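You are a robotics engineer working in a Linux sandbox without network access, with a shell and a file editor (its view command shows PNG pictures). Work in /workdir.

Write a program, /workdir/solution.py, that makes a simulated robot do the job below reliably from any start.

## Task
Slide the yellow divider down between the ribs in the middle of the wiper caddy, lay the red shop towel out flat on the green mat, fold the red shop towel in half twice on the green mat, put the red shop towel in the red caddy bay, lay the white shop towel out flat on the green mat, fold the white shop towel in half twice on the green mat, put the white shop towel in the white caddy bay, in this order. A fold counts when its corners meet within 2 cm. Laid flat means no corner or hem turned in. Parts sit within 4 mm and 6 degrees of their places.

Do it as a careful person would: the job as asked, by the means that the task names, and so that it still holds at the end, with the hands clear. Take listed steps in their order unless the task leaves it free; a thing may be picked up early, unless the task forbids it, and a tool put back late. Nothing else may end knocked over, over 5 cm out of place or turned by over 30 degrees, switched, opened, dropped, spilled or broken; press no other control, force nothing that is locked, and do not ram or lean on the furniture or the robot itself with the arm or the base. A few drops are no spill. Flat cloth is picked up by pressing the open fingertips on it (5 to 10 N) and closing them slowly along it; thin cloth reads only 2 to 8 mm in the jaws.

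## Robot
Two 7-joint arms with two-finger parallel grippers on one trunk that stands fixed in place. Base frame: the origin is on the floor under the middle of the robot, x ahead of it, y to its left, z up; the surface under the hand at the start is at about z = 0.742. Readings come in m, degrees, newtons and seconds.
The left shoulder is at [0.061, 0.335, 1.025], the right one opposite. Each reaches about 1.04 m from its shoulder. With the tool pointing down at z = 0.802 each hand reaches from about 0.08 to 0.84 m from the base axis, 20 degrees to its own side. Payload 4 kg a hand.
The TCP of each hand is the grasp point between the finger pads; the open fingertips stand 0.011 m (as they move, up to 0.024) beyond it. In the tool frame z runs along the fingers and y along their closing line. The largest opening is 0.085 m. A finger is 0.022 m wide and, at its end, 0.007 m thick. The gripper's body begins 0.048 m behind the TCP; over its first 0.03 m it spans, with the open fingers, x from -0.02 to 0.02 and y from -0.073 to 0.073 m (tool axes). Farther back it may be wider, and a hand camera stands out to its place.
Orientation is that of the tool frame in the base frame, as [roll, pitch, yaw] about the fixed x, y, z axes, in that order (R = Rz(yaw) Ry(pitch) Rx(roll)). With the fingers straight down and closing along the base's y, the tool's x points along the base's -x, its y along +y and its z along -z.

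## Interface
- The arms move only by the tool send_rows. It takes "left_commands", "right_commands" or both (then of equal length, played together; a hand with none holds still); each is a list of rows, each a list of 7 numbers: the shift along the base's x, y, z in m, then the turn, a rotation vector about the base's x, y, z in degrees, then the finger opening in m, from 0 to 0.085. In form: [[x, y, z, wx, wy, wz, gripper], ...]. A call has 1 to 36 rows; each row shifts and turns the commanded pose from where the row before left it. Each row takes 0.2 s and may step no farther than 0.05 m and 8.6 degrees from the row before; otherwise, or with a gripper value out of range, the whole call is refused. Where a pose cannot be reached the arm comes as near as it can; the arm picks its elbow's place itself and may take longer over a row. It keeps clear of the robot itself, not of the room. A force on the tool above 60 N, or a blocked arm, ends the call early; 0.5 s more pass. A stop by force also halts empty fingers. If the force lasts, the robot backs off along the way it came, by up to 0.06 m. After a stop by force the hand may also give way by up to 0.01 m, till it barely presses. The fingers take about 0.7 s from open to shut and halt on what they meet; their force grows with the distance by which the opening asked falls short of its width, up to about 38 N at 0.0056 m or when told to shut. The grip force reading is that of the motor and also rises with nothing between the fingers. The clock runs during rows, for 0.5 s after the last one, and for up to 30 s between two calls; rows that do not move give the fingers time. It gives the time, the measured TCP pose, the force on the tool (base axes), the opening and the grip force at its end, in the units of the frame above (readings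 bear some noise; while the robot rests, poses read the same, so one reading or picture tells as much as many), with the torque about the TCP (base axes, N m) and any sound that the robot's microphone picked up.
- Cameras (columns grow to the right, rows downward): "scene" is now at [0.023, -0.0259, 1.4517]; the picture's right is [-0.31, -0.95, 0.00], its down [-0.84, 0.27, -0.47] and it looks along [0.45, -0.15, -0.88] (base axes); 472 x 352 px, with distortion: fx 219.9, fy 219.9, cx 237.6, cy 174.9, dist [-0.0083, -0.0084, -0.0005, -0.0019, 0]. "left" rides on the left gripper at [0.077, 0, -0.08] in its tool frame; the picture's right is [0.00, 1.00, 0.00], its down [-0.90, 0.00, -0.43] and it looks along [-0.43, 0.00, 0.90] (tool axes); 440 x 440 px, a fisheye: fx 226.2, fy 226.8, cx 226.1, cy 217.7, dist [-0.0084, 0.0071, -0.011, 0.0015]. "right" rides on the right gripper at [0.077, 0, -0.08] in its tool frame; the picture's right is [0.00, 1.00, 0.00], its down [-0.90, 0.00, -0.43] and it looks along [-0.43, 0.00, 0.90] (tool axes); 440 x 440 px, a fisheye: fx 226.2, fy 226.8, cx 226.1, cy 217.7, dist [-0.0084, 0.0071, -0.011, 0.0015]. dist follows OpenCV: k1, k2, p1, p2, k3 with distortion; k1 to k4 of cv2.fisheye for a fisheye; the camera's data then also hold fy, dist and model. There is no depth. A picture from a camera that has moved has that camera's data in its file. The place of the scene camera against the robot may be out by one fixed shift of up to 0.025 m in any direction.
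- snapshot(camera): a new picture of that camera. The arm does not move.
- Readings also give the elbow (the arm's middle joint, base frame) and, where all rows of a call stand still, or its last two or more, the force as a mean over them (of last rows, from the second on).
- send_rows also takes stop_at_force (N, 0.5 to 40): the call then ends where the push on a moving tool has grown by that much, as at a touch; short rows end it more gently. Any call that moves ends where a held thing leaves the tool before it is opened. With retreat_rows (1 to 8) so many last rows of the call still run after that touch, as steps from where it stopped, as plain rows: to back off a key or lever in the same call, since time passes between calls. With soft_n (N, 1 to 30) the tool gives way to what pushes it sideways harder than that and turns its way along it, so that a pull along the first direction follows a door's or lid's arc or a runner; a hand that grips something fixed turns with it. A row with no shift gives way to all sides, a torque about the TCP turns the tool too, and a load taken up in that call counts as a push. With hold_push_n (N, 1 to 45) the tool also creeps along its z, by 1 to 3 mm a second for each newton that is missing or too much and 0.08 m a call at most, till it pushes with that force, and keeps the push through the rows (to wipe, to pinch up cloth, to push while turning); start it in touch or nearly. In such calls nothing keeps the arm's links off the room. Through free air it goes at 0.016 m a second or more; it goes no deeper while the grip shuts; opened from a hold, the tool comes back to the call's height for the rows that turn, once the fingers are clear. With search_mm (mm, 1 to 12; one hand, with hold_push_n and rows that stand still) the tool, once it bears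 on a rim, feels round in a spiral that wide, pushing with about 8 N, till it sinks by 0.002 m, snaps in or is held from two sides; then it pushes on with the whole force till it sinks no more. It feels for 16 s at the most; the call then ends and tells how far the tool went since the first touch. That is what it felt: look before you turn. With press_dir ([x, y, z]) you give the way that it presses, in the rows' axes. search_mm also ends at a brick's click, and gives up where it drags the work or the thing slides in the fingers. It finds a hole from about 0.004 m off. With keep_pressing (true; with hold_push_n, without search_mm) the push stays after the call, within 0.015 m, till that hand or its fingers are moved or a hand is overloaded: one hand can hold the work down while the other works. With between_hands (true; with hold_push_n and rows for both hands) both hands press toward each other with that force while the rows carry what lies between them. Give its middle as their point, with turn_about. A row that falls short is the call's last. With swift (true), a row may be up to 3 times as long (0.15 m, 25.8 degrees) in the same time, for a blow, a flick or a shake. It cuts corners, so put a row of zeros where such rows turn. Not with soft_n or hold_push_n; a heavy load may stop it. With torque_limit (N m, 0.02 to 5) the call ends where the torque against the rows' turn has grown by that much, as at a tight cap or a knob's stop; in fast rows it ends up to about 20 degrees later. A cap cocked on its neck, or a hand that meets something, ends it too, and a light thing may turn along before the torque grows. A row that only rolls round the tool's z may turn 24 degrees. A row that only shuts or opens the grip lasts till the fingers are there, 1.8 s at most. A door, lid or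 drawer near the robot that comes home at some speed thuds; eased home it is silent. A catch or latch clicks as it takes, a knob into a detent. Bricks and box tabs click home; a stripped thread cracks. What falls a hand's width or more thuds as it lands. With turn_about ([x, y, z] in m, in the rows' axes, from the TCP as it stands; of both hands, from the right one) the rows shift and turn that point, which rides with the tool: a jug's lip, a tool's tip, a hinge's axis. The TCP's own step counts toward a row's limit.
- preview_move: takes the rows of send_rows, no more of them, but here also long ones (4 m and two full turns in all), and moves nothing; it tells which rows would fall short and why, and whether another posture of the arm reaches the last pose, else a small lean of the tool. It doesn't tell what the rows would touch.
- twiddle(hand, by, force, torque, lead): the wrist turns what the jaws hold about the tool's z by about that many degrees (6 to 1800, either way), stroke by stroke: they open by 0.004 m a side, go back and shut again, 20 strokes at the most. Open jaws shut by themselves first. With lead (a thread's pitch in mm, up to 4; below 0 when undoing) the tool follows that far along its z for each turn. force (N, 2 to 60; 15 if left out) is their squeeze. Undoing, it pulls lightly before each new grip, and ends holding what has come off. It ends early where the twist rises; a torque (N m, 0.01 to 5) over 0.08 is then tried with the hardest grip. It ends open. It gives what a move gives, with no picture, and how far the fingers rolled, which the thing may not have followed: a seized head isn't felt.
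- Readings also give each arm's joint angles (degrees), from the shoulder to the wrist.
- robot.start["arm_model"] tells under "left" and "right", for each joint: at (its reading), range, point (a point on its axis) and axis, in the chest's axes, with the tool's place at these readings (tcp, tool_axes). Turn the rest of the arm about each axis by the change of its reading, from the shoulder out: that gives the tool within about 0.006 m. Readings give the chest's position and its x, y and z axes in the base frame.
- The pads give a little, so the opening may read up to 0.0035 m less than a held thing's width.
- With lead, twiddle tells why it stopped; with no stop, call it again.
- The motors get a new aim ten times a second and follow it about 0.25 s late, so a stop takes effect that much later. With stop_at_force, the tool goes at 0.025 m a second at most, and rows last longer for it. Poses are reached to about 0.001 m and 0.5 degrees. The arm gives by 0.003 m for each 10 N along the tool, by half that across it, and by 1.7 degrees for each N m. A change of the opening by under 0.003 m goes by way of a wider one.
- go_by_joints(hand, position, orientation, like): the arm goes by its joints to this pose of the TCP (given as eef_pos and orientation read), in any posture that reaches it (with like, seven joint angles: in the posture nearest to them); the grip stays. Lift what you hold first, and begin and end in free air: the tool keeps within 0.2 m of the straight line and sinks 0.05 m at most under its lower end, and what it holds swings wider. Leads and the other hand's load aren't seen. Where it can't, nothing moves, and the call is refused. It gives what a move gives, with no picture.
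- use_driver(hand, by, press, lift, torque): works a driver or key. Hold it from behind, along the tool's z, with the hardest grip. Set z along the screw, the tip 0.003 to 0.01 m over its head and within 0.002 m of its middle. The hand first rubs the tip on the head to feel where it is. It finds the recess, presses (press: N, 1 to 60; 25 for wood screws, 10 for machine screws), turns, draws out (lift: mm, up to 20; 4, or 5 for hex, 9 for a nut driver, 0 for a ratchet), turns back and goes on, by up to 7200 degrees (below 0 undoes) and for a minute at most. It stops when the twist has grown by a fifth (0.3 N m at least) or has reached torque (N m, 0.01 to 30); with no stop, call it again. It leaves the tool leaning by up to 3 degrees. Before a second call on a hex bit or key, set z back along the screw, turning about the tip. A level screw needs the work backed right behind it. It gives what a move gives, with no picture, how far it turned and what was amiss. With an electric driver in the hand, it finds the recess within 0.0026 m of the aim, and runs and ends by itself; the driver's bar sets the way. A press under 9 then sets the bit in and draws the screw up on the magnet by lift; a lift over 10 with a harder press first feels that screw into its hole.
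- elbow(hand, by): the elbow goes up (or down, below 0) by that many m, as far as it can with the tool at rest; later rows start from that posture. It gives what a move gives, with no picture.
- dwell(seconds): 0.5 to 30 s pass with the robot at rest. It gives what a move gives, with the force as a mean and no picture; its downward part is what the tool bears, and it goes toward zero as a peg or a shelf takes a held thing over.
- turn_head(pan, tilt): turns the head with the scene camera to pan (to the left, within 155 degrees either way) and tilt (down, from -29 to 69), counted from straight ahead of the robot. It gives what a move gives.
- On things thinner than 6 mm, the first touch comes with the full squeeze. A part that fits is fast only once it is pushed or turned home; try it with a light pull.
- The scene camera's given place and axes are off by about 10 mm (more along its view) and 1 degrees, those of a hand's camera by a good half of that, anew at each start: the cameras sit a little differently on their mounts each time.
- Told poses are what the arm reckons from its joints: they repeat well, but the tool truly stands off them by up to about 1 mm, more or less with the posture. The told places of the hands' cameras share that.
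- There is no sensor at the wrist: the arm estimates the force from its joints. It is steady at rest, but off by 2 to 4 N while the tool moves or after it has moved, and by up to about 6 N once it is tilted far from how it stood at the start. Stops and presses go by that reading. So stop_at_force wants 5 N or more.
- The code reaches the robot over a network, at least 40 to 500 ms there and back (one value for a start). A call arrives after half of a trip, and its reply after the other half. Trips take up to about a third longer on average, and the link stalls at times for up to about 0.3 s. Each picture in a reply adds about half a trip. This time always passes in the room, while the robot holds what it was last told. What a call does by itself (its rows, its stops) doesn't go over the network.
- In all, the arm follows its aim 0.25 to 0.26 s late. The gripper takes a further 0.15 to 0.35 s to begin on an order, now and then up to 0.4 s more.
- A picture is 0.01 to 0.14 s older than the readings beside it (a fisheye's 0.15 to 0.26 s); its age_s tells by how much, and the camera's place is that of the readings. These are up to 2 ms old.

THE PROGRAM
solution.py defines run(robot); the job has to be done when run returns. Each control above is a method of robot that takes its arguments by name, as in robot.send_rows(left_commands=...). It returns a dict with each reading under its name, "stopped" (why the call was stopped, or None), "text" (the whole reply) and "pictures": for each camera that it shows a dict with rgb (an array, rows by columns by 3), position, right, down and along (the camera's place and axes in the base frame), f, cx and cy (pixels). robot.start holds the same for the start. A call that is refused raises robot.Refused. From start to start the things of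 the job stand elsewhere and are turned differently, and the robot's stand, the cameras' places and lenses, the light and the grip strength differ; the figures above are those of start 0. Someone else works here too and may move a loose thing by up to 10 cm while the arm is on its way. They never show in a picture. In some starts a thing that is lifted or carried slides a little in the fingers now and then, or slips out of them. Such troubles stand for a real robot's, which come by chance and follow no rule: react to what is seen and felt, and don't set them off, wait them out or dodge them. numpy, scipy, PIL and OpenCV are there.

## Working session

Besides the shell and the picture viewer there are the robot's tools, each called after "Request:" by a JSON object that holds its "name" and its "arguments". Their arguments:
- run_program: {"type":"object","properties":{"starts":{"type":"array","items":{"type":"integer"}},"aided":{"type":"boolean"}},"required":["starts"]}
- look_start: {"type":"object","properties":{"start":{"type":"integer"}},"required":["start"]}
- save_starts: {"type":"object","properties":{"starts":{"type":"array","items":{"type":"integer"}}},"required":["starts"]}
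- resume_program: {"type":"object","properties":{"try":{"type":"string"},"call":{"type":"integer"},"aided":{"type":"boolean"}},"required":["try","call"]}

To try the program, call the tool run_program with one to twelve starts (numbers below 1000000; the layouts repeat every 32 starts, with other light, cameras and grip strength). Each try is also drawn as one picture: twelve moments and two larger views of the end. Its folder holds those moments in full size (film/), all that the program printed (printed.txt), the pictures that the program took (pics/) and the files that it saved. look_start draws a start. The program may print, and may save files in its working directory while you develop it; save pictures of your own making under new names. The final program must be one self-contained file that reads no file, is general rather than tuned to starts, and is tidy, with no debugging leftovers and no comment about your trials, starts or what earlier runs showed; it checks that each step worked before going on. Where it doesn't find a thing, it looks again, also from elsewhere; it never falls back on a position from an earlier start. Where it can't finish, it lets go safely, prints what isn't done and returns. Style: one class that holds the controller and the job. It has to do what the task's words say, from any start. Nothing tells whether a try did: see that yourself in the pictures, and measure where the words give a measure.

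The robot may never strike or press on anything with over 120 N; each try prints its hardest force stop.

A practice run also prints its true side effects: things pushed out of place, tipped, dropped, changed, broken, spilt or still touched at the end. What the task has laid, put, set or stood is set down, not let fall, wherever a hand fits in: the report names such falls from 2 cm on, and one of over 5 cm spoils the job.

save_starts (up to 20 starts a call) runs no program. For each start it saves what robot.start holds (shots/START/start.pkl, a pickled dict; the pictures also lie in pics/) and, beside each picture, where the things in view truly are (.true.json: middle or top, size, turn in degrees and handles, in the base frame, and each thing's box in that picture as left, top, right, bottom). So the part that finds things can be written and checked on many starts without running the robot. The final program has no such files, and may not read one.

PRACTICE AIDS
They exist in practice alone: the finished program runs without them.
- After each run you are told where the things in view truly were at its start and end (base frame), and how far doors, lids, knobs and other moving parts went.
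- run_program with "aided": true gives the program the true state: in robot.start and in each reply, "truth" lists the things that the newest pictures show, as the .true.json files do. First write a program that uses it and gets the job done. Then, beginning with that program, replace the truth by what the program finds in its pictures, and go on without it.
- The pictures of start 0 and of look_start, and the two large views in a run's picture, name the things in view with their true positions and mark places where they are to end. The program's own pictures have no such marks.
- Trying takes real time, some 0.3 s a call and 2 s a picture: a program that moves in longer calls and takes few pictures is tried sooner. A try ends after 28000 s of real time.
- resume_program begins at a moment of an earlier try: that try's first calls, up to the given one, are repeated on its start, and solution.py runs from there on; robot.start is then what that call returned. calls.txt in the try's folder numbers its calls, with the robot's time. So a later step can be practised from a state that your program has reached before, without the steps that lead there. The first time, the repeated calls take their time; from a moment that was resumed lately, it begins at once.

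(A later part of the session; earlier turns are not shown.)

```bash
cd /workdir && cat src/20_camera.py src/30_mat.py
```

```text
    # ------------------------------------------------------------------ cameras

    def shoot(self, camera):
        return self.view_of(camera, self.robot.snapshot(camera=camera)["pictures"][camera])

    def view_of(self, camera, picture):
        """A picture with its camera's place, the pixels that show the room, and their tints."""
        view = dict(picture, camera=camera,
                    axes=np.array([picture["right"], picture["down"], picture["along"]], float))
        rgb = cv2.GaussianBlur(np.asarray(picture["rgb"], np.float32), (0, 0), 0.7)
        rows, columns = np.indices(rgb.shape[:2])
        free = np.ones(rgb.shape[:2], bool)
        if camera != "scene":
            aside, gap = np.abs(columns - picture["cx"]), self.gap(camera)
            free = (rows < 243) | ((aside < max(1300 * gap - 50, 600 * gap - 8)) & (rows < 345))
            free |= (aside > 48 + 950 * gap) & (rows < 285)
            free &= np.hypot(columns - picture["cx"], rows - picture["cy"]) < 240
        free[:2], free[-2:], free[:, :2], free[:, -2:] = False, False, False, False
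        view["image"], view["free"] = rgb, free
        view["table"] = self.table_colour(view)
        return view

    @staticmethod
    def tint(rgb):
        logs = np.log(np.maximum(rgb, 0.0) + 3.0)
        return logs[..., [0, 2]] - logs[..., [1]]

    def table_colour(self, view):
        """The table top's colour in this picture, the reference for all other colours."""
        rgb = view["image"][view["free"] & (view["image"][..., 1] > 50)]
        tints, centre = self.tint(rgb), TABLE_TINT
        for radius in (0.2, 0.12, 0.08):
            near = np.linalg.norm(tints - centre, axis=1) < radius
            if near.sum() < 200:
                return 130.0 * np.exp([centre[0], 0.0, centre[1]])
            centre = np.median(tints[near], axis=0)
        return np.median(rgb[near], axis=0)

    def placed(self, view, error=None):
        """The camera's place and axes, with the error of its mount taken out."""
        if error is None:
            error = self.mount_error.get(view["camera"], np.zeros(6))
        return (view["position"] + error[:3] @ view["axes"],
                Rotation.from_rotvec(error[3:]).as_matrix() @ view["axes"])

    def project(self, view, points):
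        position, axes = self.placed(view)
        x, y, z = np.moveaxis((np.asarray(points, float) - position) @ axes.T, -1, 0)
        k = view["dist"]
        if view["model"] == "fisheye":
            radius = np.hypot(x, y) + 1e-12
            angle = np.arctan2(radius, z)
            scale = angle * np.polyval([k[3], k[2], k[1], k[0], 1.0], angle ** 2) / radius
        else:
            z = np.maximum(z, 1e-6)
            scale = np.polyval([k[1], k[0], 1.0], np.minimum((x * x + y * y) / z ** 2, 2.5)) / z
        return np.stack([view["cx"] + view["f"] * x * scale, view["cy"] + view["fy"] * y * scale], -1)

    def rays(self, view, pixels, error=None):
        """The place of a hand's camera and the directions in which it sees these pixels."""
        position, axes = self.placed(view, error)
        offset = (np.asarray(pixels, float) - [view["cx"], view["cy"]]) / [view["f"], view["fy"]]
        radius = np.linalg.norm(offset, axis=-1, keepdims=True) + 1e-12
        angle, k = radius, view["dist"]
        for _ in range(5):
            angle = radius / np.polyval([k[3], k[2], k[1], k[0], 1.0], angle ** 2)
        return position, np.concatenate([offset / radius * np.sin(angle), np.cos(angle)], -1) @ axes

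    def on_level(self, view, pixels, z, error=None):
        position, directions = self.rays(view, pixels, error)
        return position[:2] + directions[..., :2] * (z - position[2]) / directions[..., 2:]

    @staticmethod
    def read(view, pixels):
        """Colours (over the table's) at a 2D array of pixels, and where they show the room."""
        u, v = np.moveaxis(pixels.astype(np.float32), -1, 0)
        rgb = cv2.remap(view["image"], u, v, cv2.INTER_LINEAR)
        seen = cv2.remap(view["free"].astype(np.uint8), u, v, cv2.INTER_NEAREST) > 0
        return rgb * (130.0 / view["table"]), seen

    def sample(self, view, points):
        return self.read(view, self.project(view, points))

    def top_view(self, view, centre, half, z, cell):
        """The picture as a map of the level z: its colours, what is seen, and the cells' places."""
        steps = np.arange(-half, half, cell)
        places = np.stack(np.meshgrid(centre[0] + steps, centre[1] + steps, indexing="ij"), -1)
        rgb, seen = self.sample(view, np.dstack([places, np.full(places.shape[:2], z)]))
        return rgb, seen, places

    def mask_of(self, rgb, colour):
        tints = self.tint(rgb)
        nearest = np.argmin([np.linalg.norm(tints - tint, axis=-1) for _, tint in TINTS], axis=0)
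        return np.array([name == colour for name, _ in TINTS])[nearest] & (rgb.max(axis=-1) > 40)

    @staticmethod
    def patches(mask, least=1):
        """The connected parts of a mask with their holes filled, the largest first."""
        contours, _ = cv2.findContours(mask.astype(np.uint8), cv2.RETR_EXTERNAL, cv2.CHAIN_APPROX_NONE)
        contours = sorted((c for c in contours if cv2.contourArea(c) >= least),
                          key=cv2.contourArea, reverse=True)
        return [cv2.drawContours(np.zeros(mask.shape, np.uint8), [c], -1, 1, -1) > 0 for c in contours]

    def box_of(self, points, near_turn=0.0):
        """Middle, size and turn of the least rectangle round the points, turned about as given."""
        _, _, turn = cv2.minAreaRect(np.asarray(points, np.float32) * 1000)
        turn = self.nearest_turn(turn, near_turn, 90.0)
        axes = np.array([self.unit(turn), self.unit(turn + 90)])
        low, high = (points @ axes.T).min(axis=0), (points @ axes.T).max(axis=0)
        return (low + high) / 2 @ axes, high - low, turn

    def sharpen(self, view, pixels, across):
        """Moves pixels along `across` onto the edge there. Gives those that lie on a clear edge,
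        and the colours beyond it."""
        across = across / (np.linalg.norm(across, axis=1, keepdims=True) + 1e-12)
        offsets = np.linspace(-4.0, 4.0, 33)
        rgb, seen = self.read(view, pixels[:, None] + offsets[:, None] * across[:, None])
        near, far = rgb[:, :4].mean(axis=1), rgb[:, -4:].mean(axis=1)
        contrast = np.linalg.norm(far - near, axis=1)
        clear = seen.all(axis=1) & (contrast > 25)
        share = np.einsum("ijk,ik->ij", rgb - near[:, None], far - near)[clear] / contrast[clear, None] ** 2
        crossing = [np.interp(0.5, np.maximum.accumulate(row), offsets) for row in share]
        return pixels[clear] + np.reshape(crossing, (-1, 1)) * across[clear], far[clear]

    def border(self, view, mask, every=1):
        """The pixels on the outer border of a mask of the picture, and the colours beyond them."""
        contours, _ = cv2.findContours(mask.astype(np.uint8), cv2.RETR_EXTERNAL, cv2.CHAIN_APPROX_NONE)
        pixels = [contour[::every, 0] for contour in contours if len(contour) > 12]
        if not pixels:
            return np.zeros((0, 2)), np.zeros((0, 3))
        u, v = np.vstack(pixels).T
        down, right = np.gradient(cv2.GaussianBlur(mask.astype(np.float32), (0, 0), 2.0))
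        return self.sharpen(view, np.stack([u, v], -1).astype(float), -np.stack([right[v, u], down[v, u]], -1))

    def coloured(self, view, colour):
        """The mask of the picture's pixels that have this colour."""
        return self.mask_of(view["image"] * (130.0 / view["table"]), colour) & view["free"]

    def outside_box(self, points, box, size):
        """How far level points lie outside a rectangle (x, y, turn); below 0 inside it."""
        axes = np.array([self.unit(box[2]), self.unit(box[2] + 90)])
        return (np.abs((points - box[:2]) @ axes.T) - np.asarray(size) / 2).max(axis=-1)

    def looking_at(self, hand, target, height, yaw=None):
        """The pose whose camera stands `height` above the mat's level, over the target."""
        yaw = 90.0 * SIDE[hand] if yaw is None else yaw
        at = np.asarray(target[:2]) + (0.077 - 0.03 * height) * self.unit(yaw)
        return self.reach(hand, [*at, MAT_Z + height - 0.08], yaw, OPEN, pivot=height - 0.08)

    def look(self, hand, pose):
        self.fly(settle=2, **{hand: pose, OTHER[hand]: self.parking(OTHER[hand])})
        return self.shoot(hand)

    # ------------------------------------------------------------------ the mat

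    def mat_in(self, view):
        """Middle and turn of the green patch that best matches the mat, or None."""
        cell = 0.005
        rgb, seen, places = self.top_view(view, (0.6, 0.0), 0.7, MAT_Z, cell)
        table = self.mask_of(rgb, "table") & seen
        for patch in self.patches(self.mask_of(rgb, "green") & seen, 0.4 * MAT_SIZE.prod() / cell ** 2):
            middle, size, turn = self.box_of(places[patch])
            rim = (cv2.dilate(patch.astype(np.uint8), np.ones((7, 7))) > 0) & ~patch & seen
            if np.abs(size - MAT_SIZE).max() < 0.05 and table[rim].mean() > 0.4:
                return np.r_[middle, turn]
        return None

    def find_mat(self):
        for camera in ("scene", "right", "left"):
            self.mat = self.mat_in(self.view_of(camera, self.robot.start["pictures"][camera]))
            if self.mat is not None:
                return
        for hand, y in itertools.product(("right", "left"), (0.1, -0.05, 0.3)):
            self.fly(**{hand: self.looking_at(hand, (0.52, y * SIDE[hand]), 0.42),
                        OTHER[hand]: self.parking(OTHER[hand])})
            for camera in (hand, "scene"):
                self.mat = self.mat_in(self.shoot(camera))
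                if self.mat is not None:
                    return
        raise RuntimeError("the green mat was not found")

    def on_mat(self, ahead, left):
        return self.mat[:2] + ahead * self.unit(self.mat[2]) + left * self.unit(self.mat[2] + 90)

    def search(self, finder, name, views=()):
        """What `finder` finds in these views or, failing that, in new ones from all round the mat."""
        for view in views:
            found = finder(view)
            if found is not None:
                return found
        for hand, ahead, aside, yaw in (("right", 0.05, 0.0, 0), ("right", 0.05, 0.3, 90),
                                        ("left", 0.05, 0.3, 90), ("right", 0.2, 0.1, 90),
                                        ("left", 0.2, 0.1, 90), ("left", -0.05, 0.0, 0)):
            pose = self.looking_at(hand, self.on_mat(ahead, aside * SIDE[hand]), 0.38, yaw * SIDE[hand])
            found = finder(self.look(hand, pose))
            if found is not None:
                return found
        raise RuntimeError(f"the {name} was not found")

    def look_down_on(self, place, height, finder, name):
        """Looks from above at a thing thought to be there, and follows it if it is elsewhere."""
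        for _ in range(3):
            hand = "right" if place[1] < self.mat[1] + 0.15 else "left"
            view = self.look(hand, self.looking_at(hand, place, height))
            found = self.search(finder, name, [view])
            seen_at = np.atleast_2d(found[0] if isinstance(found, tuple) else found)[:, :2].mean(axis=0)
            if np.linalg.norm(seen_at - place[:2]) < 0.17 * height:
                break
            place = seen_at
        return view, found

    def calibrate(self, hand):
        """Finds how the hand's camera sits on its mount, from several views of the mat's edges."""
        views = []
        for yaw, height, ahead, aside in ((0, 0.33, -0.03, 0.03), (170, 0.3, -0.02, 0.05),
                                          (130, 0.22, -0.1, 0.12), (90, 0.33, 0.0, 0.03)):
            pose = self.looking_at(hand, self.on_mat(ahead, aside * SIDE[hand]), height, yaw * SIDE[hand])
            views.append(self.look(hand, pose))
            if len(views) == 1 and self.mat_in(views[0]) is not None:
                self.mat = self.mat_in(views[0])
        self.fit_mount(hand, views)
        self.survey += views

    def fit_mount(self, hand, views):
        edges = []
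        for view in views:
            pixels, beyond = self.border(view, self.coloured(view, "green"), every=6)
            edges.append(pixels[self.mask_of(beyond, "table")])

        def off_edge(guess):
            points = [self.on_level(view, pixels, MAT_Z, guess[:6]) for view, pixels in zip(views, edges)]
            return self.outside_box(np.vstack(points), guess[6:9], guess[9:])

        guess = np.r_[self.mount_error[hand], self.mat, MAT_SIZE]
        for span in (0.04, 0.004):
            near = np.abs(off_edge(guess)) < span
            if near.sum() < 150:
                raise RuntimeError("too little of the mat's edge was seen")
            fit = least_squares(lambda x: 1000 * np.r_[off_edge(x)[near], 0.05 * x[:3], 0.03 * x[3:6],
                                                       3.0 * (x[9:] - MAT_SIZE)],
                                guess, loss="soft_l1", f_scale=0.4, x_scale="jac")
            guess = fit.x
        self.mount_error[hand], self.mat = guess[:6], guess[6:9]
```

```bash
cd /workdir && cat src/70_fold.py src/80_job.py src/90_run.py
```

```text
    # ------------------------------------------------------------------ folding

    def is_folded(self, outline, times):
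        """Whether the outline is that of the towel folded neatly so many times on the mat."""
        if times == 0:
            return self.unevenness(outline) < 1.3
        size = np.sort(self.box_of(outline)[1])
        share = self.area_of(outline) * 2 ** times / TOWEL_SIDE ** 2
        excess = size - TOWEL_SIDE * np.array([0.5, 1 / times])
        return excess.min() > -0.02 and excess.max() < 0.03 and 0.85 < share < 1.15 and self.overhang(outline) < 0.0

    def halve(self, colour, outline, ends, crease, along, push, inset, flip, leans):
        """Lifts the towel by the line between two ends till its halves hang together, and trails
        them over the mat so that this line lands at `crease` with the bearing `along`."""
        lying = self.nearest_turn(self.bearing(ends[0] - ends[1]), along)
        turns = {hand: 90 * SIDE[hand] - 90 - flip for hand in HANDS}
        leans = dict(zip(HANDS, leans))
        grasps = {}
        for hand, end in zip(HANDS, ends):
            at = end + SIDE[hand] * (self.depth_in(outline, end) - inset) * self.unit(lying)
            grasps[hand] = self.touching(hand, at, [lying + turns[hand]], liked=-leans[hand])
        self.pinch(colour, outline, grasps, push)
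        start = np.mean([self.tip_of(self.aim[hand])[:2] for hand in HANDS], axis=0)
        half, drop = self.spacing_of(self.aim) / 2 + 0.004, (TOWEL_SIDE - PINCH_GAP) / 2

        def poses(middle, line, height, tilt=0.0, gap=0.0):
            return {hand: self.reach(hand, [*(middle + SIDE[hand] * half * self.unit(line)),
                                            TOUCH_Z + height + 0.0002 * leans[hand]], line + turns[hand], gap,
                                     tilt * self.unit(line + 90) + SIDE[hand] * leans[hand] * self.unit(line))
                    for hand in HANDS}

        def trailing(behind, *rest):
            return poses(crease - behind * self.unit(along + 90), along, *rest)

        self.carry({**poses(start, lying, 0.04), "step": 0.012}, {**poses(start, lying, drop + 0.015), "step": 0.02},
                   {**trailing(FOLD_DRAG + drop + 0.08, drop + 0.028), "step": 0.025}, {"rows": 3})
        self.carry({**trailing(FOLD_DRAG + drop + 0.01, drop - 0.008), "step": 0.015},
                   {**trailing(FOLD_DRAG + drop / 2, drop / 2 + 0.003, FOLD_TILT / 2), "step": 0.015},
                   {**trailing(FOLD_DRAG + 0.015, 0.025, FOLD_TILT), "step": 0.015},
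                   {**trailing(0.015, 0.012, FOLD_TILT), "step": 0.012}, {**trailing(0.0, 0.006, FOLD_TILT), "step": 0.01})
        self.let_go({**trailing(0.0, 0.009, FOLD_TILT, 0.021), "rows": 3, "ramp": True},
                    {**trailing(-0.028, 0.042, FOLD_TILT, 0.021), "step": 0.01})
        self.move(self.raised(HANDS, 0.07))
        self.fly(left=self.parking("left"))
        return crease - (TOWEL_SIDE / 4 - PINCH_GAP / 2) * self.unit(along + 90)

    def fold_once(self, colour, outline):
        """Halves the flat towel into a strip that runs from left to right, hems away from the robot."""
        far_left, near_left, near_right, far_right = self.corners_of(outline)
        crease = self.on_mat(np.clip(0.485 - self.mat[0], -0.12, 0.02), np.clip(-0.04 - self.mat[1], -0.03, 0.03))
        share = 0.5 + BARE_HEM / 2 / TOWEL_SIDE
        ends = near_left + share * (far_left - near_left), near_right + share * (far_right - near_right)
        place = self.halve(colour, outline, ends, crease, self.mat[2] + 90, **FIRST_FOLD)
        return self.locate_towel(colour, place, 0.3)

    def fold_again(self, colour, outline):
        """Halves the strip into a square whose new crease faces the caddy."""
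        far_left, near_left, near_right, far_right = self.corners_of(outline)
        crease = self.on_mat(np.clip(0.537 - self.mat[0], -0.08, 0.08), np.clip(-0.11 - self.mat[1], -0.13, 0.045))
        ends = (near_left + near_right) / 2, (far_left + far_right) / 2
        place = self.halve(colour, outline, ends, crease, self.mat[2] + 180, **SECOND_FOLD)
        return self.locate_towel(colour, place, 0.22)

    # ------------------------------------------------------------------ stowing

    def bay(self, colour):
        return self.caddy[:2] + BAY_OFFSET * (1 if colour == "red" else -1) * self.unit(self.caddy[2])

    def stow(self, colour, outline):
        """Lifts the folded towel by its last crease and trails it over the rim into its bay."""
        middle, size, way = self.box_of(outline, self.mat[2] - 90)
        out = self.unit(way)
        edge = middle + size[0] / 2 * out + STOW_ASIDE * self.unit(way + 90)
        edge += self.depth_in(outline, edge) * out
        grasp = self.touching("right", edge - (STOW_GAP / 2 - STOW_BEYOND) * out, [way - 90], STOW_GAP, tilt=2.5 * out)
        self.pinch(colour, outline, {"right": grasp}, 10.0, -STOW_DRIFT * (STOW_GAP / 2 - 0.003) * out)
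        start = self.tip_of(self.aim["right"])[:2]
        ahead, aside = (start - middle) @ out, (start - middle) @ self.unit(way + 90)

        def pose(at, heading, height, gap=0.0):
            return {"right": self.reach("right", [*at, TOUCH_Z + height], heading - 90, gap)}

        def at_bay(behind, *rest):
            heading = self.nearest_turn(self.caddy[2], -90.0, 90)
            return pose(self.bay(colour) + (ahead - behind) * self.unit(heading) + aside * self.unit(heading + 90), heading, *rest)

        self.carry({**pose(start - 0.005 * out, way, 0.04), "step": 0.012},
                   {**pose(start - 0.04 * out, way, 0.11), "step": 0.02},
                   {**pose(start - 0.06 * out, way, 0.16), "step": 0.02})
        self.carry({**at_bay(0.19, 0.16), "step": 0.02}, {"rows": 2})
        self.carry({**at_bay(0.14, 0.13), "step": 0.012}, {**at_bay(0.07, 0.08), "step": 0.012},
                   {**at_bay(0.01, 0.04), "step": 0.012}, {**at_bay(-0.008, 0.01), "step": 0.008},
                   {**at_bay(-0.004, 0.006), "step": 0.008})
        self.let_go({**at_bay(-0.008, 0.006, 0.025), "rows": 5, "ramp": True}, {**at_bay(-0.008, 0.06, 0.025), "step": 0.01})
        self.look("right", self.looking_at("right", self.bay(colour), 0.22))

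    # ------------------------------------------------------------------ the job

    def get_bearings(self):
        self.find_mat()
        for hand in HANDS:
            self.unwind(hand)
        for hand in HANDS:
            self.calibrate(hand)

    def put_away(self, colour):
        """Spreads, folds and stows a towel. A failed step is repeated if it left the towel as it
        was; otherwise the towel is spread again."""
        steps = (self.spread, self.fold_once, self.fold_again, self.stow)
        outline, done = self.locate_towel(colour), 0
        for _ in range(20):
            try:
                if done == 3:
                    self.locate_caddy()
                result = steps[done](colour, outline)
                if done == 3:
                    return
                outline, done = result, done + 1
            except RuntimeError as trouble:
                print(f"Taking up the {colour} towel again: {trouble}")
                self.give_up_cloth()
                outline = self.locate_towel(colour, outline.mean(axis=0))
            if done and not self.is_folded(outline, done - 1):
                done = 0
        raise RuntimeError(f"the {colour} towel did not come out neatly folded")

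    def withdraw(self):
        """Lets go of what the hands hold and takes them clear of the work."""
        if self.mat is not None:
            self.give_up_cloth()
        try:
            self.fly(**{hand: self.parking(hand) for hand in HANDS})
        except RuntimeError as trouble:
            print(f"The hands could not be parked: {trouble}")

    def work(self):
        parts = [("finding the mat", self.get_bearings), ("fitting the divider", self.insert_divider),
                 ("spreading, folding and stowing the red towel", lambda: self.put_away("red")),
                 ("spreading, folding and stowing the white towel", lambda: self.put_away("white"))]
        failures = 0
        while parts and failures < 3:
            name, part = parts[0]
            try:
                part()
                parts, failures = parts[1:], 0
            except (RuntimeError, self.robot.Refused) as trouble:
                print(f"Trouble with {name}: {trouble}")
                failures += 1
                self.withdraw()
        self.withdraw()
        print("Not done: " + "; ".join(name for name, _ in parts) if parts else "The job is done.")


def run(robot):
    TowelJob(robot).work()
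```

```bash
cd /workdir && cat src/40_divider.py src/41_divider.py
```

```text
    # ------------------------------------------------------------------ seeing caddy and divider

    def caddy_in(self, view):
        """The caddy's middle and the bearing of its red bay, from the bays' labels, or None."""
        cell = 0.004
        rgb, seen, places = self.top_view(view, self.mat, 0.72, CADDY_FLOOR_Z, cell)
        pale = self.mask_of(rgb, "white") & seen
        bare = (self.mask_of(rgb, "table") | self.mask_of(rgb, "green")) & seen
        for patch in self.patches(self.mask_of(rgb, "red") & seen, 0.3 * LABEL_SIZE.prod() / cell ** 2):
            rim = (cv2.dilate(patch.astype(np.uint8), np.ones((7, 7))) > 0) & ~patch & seen
            middle, _, turn = self.box_of(places[patch])
            scores = {}
            for way in turn + 90.0 * np.arange(4):
                other = np.r_[middle - 1.8 * BAY_OFFSET * self.unit(way), way]
                area = self.outside_box(places, other, (0.16, 0.08)) < 0
                scores[way] = np.mean((pale & (rgb[..., 1] > 140))[area]) - 5 * np.mean(bare[area])
            way = max(scores, key=scores.get)
            if pale[rim].mean() > 0.5 and scores[way] > 0.15:
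                along = places[patch] @ self.unit(way)
                back = middle @ self.unit(way) - along.min() + BAY_OFFSET - LABEL_SIZE[0] / 2
                return np.r_[middle - back * self.unit(way), way]
        return None

    def fit_caddy(self, view, caddy):
        """Refines the caddy's pose on the edges of its labels, seen from above."""
        def off_label(points, guess):
            return np.min([self.outside_box(points, guess[:3] + np.r_[bay * self.unit(guess[2]), 0.0],
                                            LABEL_SIZE + guess[3]) for bay in (-BAY_OFFSET, BAY_OFFSET)], axis=0)

        guess = np.r_[caddy, 0.0]
        pixels, _ = self.border(view, self.coloured(view, "red"), every=2)
        for span in (0.03, 0.004, 0.002):
            points = self.on_level(view, pixels, CADDY_FLOOR_Z)
            points = points[np.abs(off_label(points, guess)) < span]
            if len(points) < 40:
                raise RuntimeError("the caddy's labels were not seen well")
            guess = least_squares(lambda x: 1000 * np.r_[off_label(points, x), 3.0 * x[3]], guess,
                                  loss="soft_l1", f_scale=0.3, x_scale="jac").x
            pixels = self.label_edges(view, guess[:3])
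        return guess[:3]

    def label_edges(self, view, caddy):
        spots, ways = [], []
        for bay, side in itertools.product((-BAY_OFFSET, BAY_OFFSET), range(4)):
            outward, along = self.unit(caddy[2] + 90 * side), self.unit(caddy[2] + 90 * side + 90)
            if side % 2 or outward @ self.unit(caddy[2]) * bay < 0:
                middle = caddy[:2] + bay * self.unit(caddy[2]) + outward * LABEL_SIZE[side % 2] / 2
                for offset in np.linspace(-0.075, 0.075, 15 if side % 2 else 50):
                    spots.append([*(middle + offset * along), CADDY_FLOOR_Z])
                    ways.append([*(0.001 * outward), 0.0])
        pixels = self.project(view, spots)
        pixels, beyond = self.sharpen(view, pixels, self.project(view, np.add(spots, ways)) - pixels)
        return pixels[~self.mask_of(beyond, "yellow")]

    @staticmethod
    def off_divider(plate, position, directions):
        """The angles by which sight lines pass outside the divider. A plate is its middle and its
        rotation, whose axes run along its length, its thickness and its height."""
        sights = plate[0] + plate[1].apply(DIVIDER_CORNERS) - position
        normals = np.cross(sights[:, None], sights[None])[~np.eye(8, dtype=bool)]
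        normals /= np.linalg.norm(normals, axis=1, keepdims=True) + 1e-15
        return (directions @ normals[(normals @ sights.T < 1e-9).all(axis=1)].T).max(axis=-1)

    def fit_divider(self, view, plate, slack):
        """Fits the plate to the yellow outline; `slack` tells how freely it shifts and turns along
        its axes. Gives the plate and the share by which it covers the yellow of the picture."""
        def moved(x):
            return plate[0] + plate[1].apply(x[:3] * slack[:3]), \
                plate[1] * Rotation.from_rotvec(x[3:6] * slack[3:], degrees=True)

        rows, columns = np.indices(view["free"].shape)
        position, grid = self.rays(view, np.dstack([columns, rows]))
        region = self.off_divider(plate, position, grid) < 0.2
        yellow = self.coloured(view, "yellow") & region
        pixels, beyond = self.border(view, yellow)
        _, directions = self.rays(view, pixels[beyond.max(axis=1) > 75])
        if len(directions) < 40:
            return plate, 0.0
        x = least_squares(lambda x: np.r_[view["f"] * self.off_divider(moved(x), position, directions) - x[6], x],
                          np.zeros(7), loss="soft_l1", f_scale=0.4).x
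        lit = (view["image"] * (130.0 / view["table"])).max(axis=-1) > 75
        model = (view["f"] * self.off_divider(moved(x), position, grid) < 1.0) & view["free"] & (lit | yellow)
        return moved(x), (model & yellow).sum() / (model | yellow).sum()

    def divider_in(self, view):
        """The divider's plate, standing or lying, or None."""
        cell = 0.003
        rgb, seen, places = self.top_view(view, self.mat, 0.66, SEATED_Z, cell)
        best = (None, 0.7)
        for patch in self.patches(self.mask_of(rgb, "yellow") & seen, 20)[:2]:
            middle, size, turn = self.box_of(places[patch])
            turn += 90.0 * (size[1] > size[0])
            for lying, end in itertools.product((False, True), (0.0, -0.5, 0.5)):
                at = np.r_[middle + end * (DIVIDER_SIZE[0] - size.max()) * self.unit(turn), SEATED_Z]
                if lying:
                    at = np.r_[self.on_level(view, self.project(view, at), MAT_Z + 0.003), MAT_Z + 0.003]
                plate = at, Rotation.from_euler("xz", [90.0 * lying, turn], degrees=True)
                best = max(best, self.fit_divider(view, plate, LYING if lying else STANDING), key=lambda fit: fit[1])
        return best[0]

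    # ------------------------------------------------------------------ fitting the divider

    def locate_caddy(self):
        rough = self.search(self.caddy_in, "caddy", self.survey[::-1]) if self.caddy is None else self.caddy
        self.caddy = self.fit_caddy(*self.look_down_on(rough, 0.24, self.caddy_in, "caddy"))

    def locate_divider(self):
        rough = self.search(self.divider_in, "divider", self.survey[::-1])
        return self.look_down_on(rough[0], 0.25, self.divider_in, "divider")[1]

    def holding(self, middle, yaw, tilt, offset, gap=0.0):
        """The pose that holds a standing divider, leaning along it and off its middle by so much."""
        height = middle[2] + DIVIDER_SIZE[2] / 2 - 0.009 + 0.00022 * tilt
        return np.r_[middle[:2] + offset * self.unit(yaw), height, yaw, tilt * self.unit(yaw), gap]

    def choose_hold(self, plate):
        """The hand, yaw, tilt and offset that reach both the divider and its slot. Where it is out
        of reach head on, the jaws come at it a little askew and its loose rest turns along."""
        slot = np.r_[self.caddy[:2], SEATED_Z]
        choices = []
        for hand, way, tilt, offset, askew in itertools.product(
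                HANDS, (90, 230), (0, 15, 30, 40, 47, 54), (0.0, 0.02, 0.035, 0.05), range(-24, 25, 3)):
            yaw = self.nearest_turn(self.bearing(plate[1].as_matrix()[:, 0]), way * SIDE[hand], 180) + askew
            final = self.nearest_turn(self.caddy[2] + 90, yaw, 180)
            beyond = max(self.overreach(hand, self.holding(plate[0], yaw, tilt, offset)),
                         self.overreach(hand, self.holding(slot, final, tilt, offset)))
            cost = 4000 * max(beyond - 0.006, 0.0) + 300 * beyond + abs(askew) + 0.1 * tilt + 100 * offset
            cost += 2 * (hand == "left") + 3 * (abs(yaw) > 180) + 100 * (abs(final) > 285)
            choices.append((cost, hand, yaw, tilt, offset))
        return min(choices)[1:]

    def grip(self, hand, pose):
        """Shuts the jaws on the divider with their full force."""
        for _ in range(3):
            self.attempt({hand: self.altered(pose, gap=0.0), "rows": 3})
            if 0.003 < self.gap(hand) < 0.0075 and self.now[hand + "_grasp_force"] > 15:
                return
            self.attempt({hand: self.altered(pose, gap=0.016), "rows": 2})
        raise RuntimeError("the jaws did not close on the divider")

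    def pick_divider(self, plate):
        """Takes the standing divider and lifts it; gives the hand and the tilt and offset of its hold."""
        for _ in range(4):
            hand, yaw, tilt, offset = self.choose_hold(plate)
            pose = self.holding(plate[0], yaw, tilt, offset, gap=0.045)
            over = self.altered(pose, by=np.r_[-0.012 * self.unit(self.bearing(pose[:2])), 0.045])
            self.fly(settle=2, **{hand: over, OTHER[hand]: self.parking(OTHER[hand])})
            seen, share = self.fit_divider(self.shoot(hand), plate, STANDING)
            if share > 0.7 and np.linalg.norm(seen[0] - plate[0]) < 0.008:
                break
            plate = self.locate_divider()
        else:
            raise RuntimeError("the divider was not where it had been seen")
        pose = self.holding(seen[0], yaw, tilt, offset, gap=0.045)
        self.move({hand: self.altered(pose, by=[0.0, 0.0, 0.03]), "step": 0.015})
        self.move({hand: pose, "step": 0.005}, stop_at_force=15)
        self.move({hand: self.altered(pose, gap=0.014), "rows": 2, "ramp": True})
        self.grip(hand, pose)
        self.move({hand: self.altered(self.aim[hand], by=[0.0, 0.0, 0.056]), "step": 0.012})
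        return hand, tilt, offset

    def held_plate(self, hand, view, tilt, offset):
        """The divider as the camera of the holding hand sees it, and how far along it has slid."""
        pose = self.measured(hand)
        middle = pose[:3] - self.holding(np.zeros(3), pose[3], tilt, offset)[:3]
        turn = Rotation.from_euler("z", pose[3], degrees=True)
        fits = [self.fit_divider(view, (middle + turn.apply([slid, 0.0, 0.0]), turn), HELD)
                for slid in (0.0, 0.012, 0.03)]
        plate, share = max(fits, key=lambda fit: fit[1])
        if share < 0.5 or self.gap(hand) < 0.003:
            raise RuntimeError("the divider is not in the hand")
        return plate, (plate[0] - middle) @ turn.apply([1.0, 0.0, 0.0])

    def stand_divider(self, hand, tilt, offset):
        """Stands the divider on the mat and loosens the jaws; gives the pose of a square hold on it."""
        middle = np.r_[self.on_mat(0.0, 0.05 * SIDE[hand]), MAT_Z + DIVIDER_SIZE[2] / 2]
        pose = self.holding(middle, self.aim[hand][3], tilt, offset)
        high = max(self.aim[hand][2], pose[2] + 0.075)
        self.move({hand: self.altered(self.aim[hand], z=high), "step": 0.02},
                  {hand: self.altered(pose, z=high), "step": 0.03})
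        self.attempt({hand: self.altered(pose, by=[0.0, 0.0, -0.012]), "step": 0.005}, stop_at_force=10)
        self.attempt({hand: self.altered(self.aim[hand], gap=0.012), "rows": 4})
        self.attempt({hand: self.altered(pose, gap=0.012), "step": 0.005})
        return pose

    def level_divider(self, hand, tilt, offset):
        self.grip(hand, self.stand_divider(hand, tilt, offset))
        self.move({hand: self.altered(self.aim[hand], by=[0.0, 0.0, 0.054]), "step": 0.02})

    def line_up(self, hand, tilt, offset, slid, nudge):
        """Hovers with the divider over its slot, corrected by sight. False if it slid in the jaws."""
        yaw = self.nearest_turn(self.caddy[2] + 90, self.aim[hand][3], 180)
        middle = np.r_[self.caddy[:2] - slid * self.unit(yaw), SEATED_Z + 0.048]
        pose = self.holding(middle, yaw, tilt, offset)
        self.move({hand: self.altered(pose, by=[0.0, 0.0, 0.008]), "step": 0.03})
        for _ in range(4):
            self.move({hand: pose, "step": 0.01}, {"rows": 2})
            view = self.shoot(hand)
            plate, now_slid = self.held_plate(hand, view, tilt, offset)
            if abs(now_slid - slid) > 0.0015:
                return False
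            rough = self.caddy_in(view)
            if rough is not None and self.label_share(view, self.caddy) < 0.9:
                self.caddy = rough
            self.caddy = self.fit_caddy(view, self.caddy)
            shift = self.caddy[:2] + nudge * self.unit(self.caddy[2]) - plate[0][:2]
            turn = self.nearest_turn(self.caddy[2] + 90 - self.bearing(plate[1].as_matrix()[:, 0]), 0.0, 180)
            middle[:2] += shift
            yaw += turn
            pose = self.holding(middle, yaw, tilt, offset)
            if np.linalg.norm(shift) < 0.0025 and abs(turn) < 1.0:
                self.move({hand: pose})
                return True
        raise RuntimeError("the divider could not be lined up with its slot")

    def label_share(self, view, caddy):
        """The share of the red label's place that looks red."""
        rgb, seen, places = self.top_view(view, caddy, 0.25, CADDY_FLOOR_Z, 0.004)
        label = np.r_[caddy[:2] + BAY_OFFSET * self.unit(caddy[2]), caddy[2]]
        area = (self.outside_box(places, label, LABEL_SIZE) < 0) & seen
        red = np.any(self.patches(self.mask_of(rgb, "red") & seen) or [~area], axis=0)
        return red[area].sum() / max(area.sum(), 1)

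    def slide_in(self, hand, tilt, offset, slid):
        """Lowers the divider between the ribs; backs out again if it catches on them."""
        hover = self.aim[hand].copy()
        if self.attempt({hand: self.altered(hover, by=[0.0, 0.0, -0.02]), "step": 0.002}, stop_at_force=8):
            if abs(self.held_plate(hand, self.shoot(hand), tilt, offset)[1] - slid) < 0.0015:
                self.attempt({hand: self.altered(hover, by=[0.0, 0.0, -0.052]), "step": 0.004}, stop_at_force=12)
                if self.aim[hand][2] < hover[2] - 0.045:
                    return True
        self.move({hand: self.altered(self.aim[hand], z=hover[2] + 0.008), "step": 0.008})
        return False

    def divider_is_seated(self):
        view = self.look("right", self.looking_at("right", self.caddy[:2] - [0.07, 0.0], 0.28))
        self.caddy = self.fit_caddy(view, self.caddy)
        home = np.r_[self.caddy[:2], SEATED_Z], Rotation.from_euler("z", self.caddy[2] + 90, degrees=True)
        plate, share = self.fit_divider(view, home, SEATED)
        shift = np.abs(home[1].inv().apply(plate[0] - home[0]))
        turn = np.degrees((home[1].inv() * plate[1]).magnitude())
        return share > 0.7 and shift.max() < 0.005 and turn < 3.0

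    def seat_divider(self, hand, tilt, offset):
        """Brings the held divider over its slot and slides it down."""
        slid = self.held_plate(hand, self.shoot(hand), tilt, offset)[1]
        square = abs(slid) < 0.003
        for nudge in (0.0, 0.0, 0.0007, -0.0007, 0.0014, -0.0014, 0.0):
            if not square:
                self.level_divider(hand, tilt, offset)
                slid = self.held_plate(hand, self.shoot(hand), tilt, offset)[1]
            square = self.line_up(hand, tilt, offset, slid, nudge)
            if square and self.slide_in(hand, tilt, offset, slid):
                return
        raise RuntimeError("the divider did not go between the ribs")

    def insert_divider(self):
        self.locate_caddy()
        hand, tilt, offset = self.pick_divider(self.locate_divider())
        try:
            self.seat_divider(hand, tilt, offset)
        except RuntimeError:
            if self.gap(hand) > 0.003:
                self.stand_divider(hand, tilt, offset)
            raise
        finally:
            self.let_go({hand: self.altered(self.aim[hand], gap=0.04), "rows": 3})
        if not self.divider_is_seated():
            raise RuntimeError("the divider does not sit in its place")
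```

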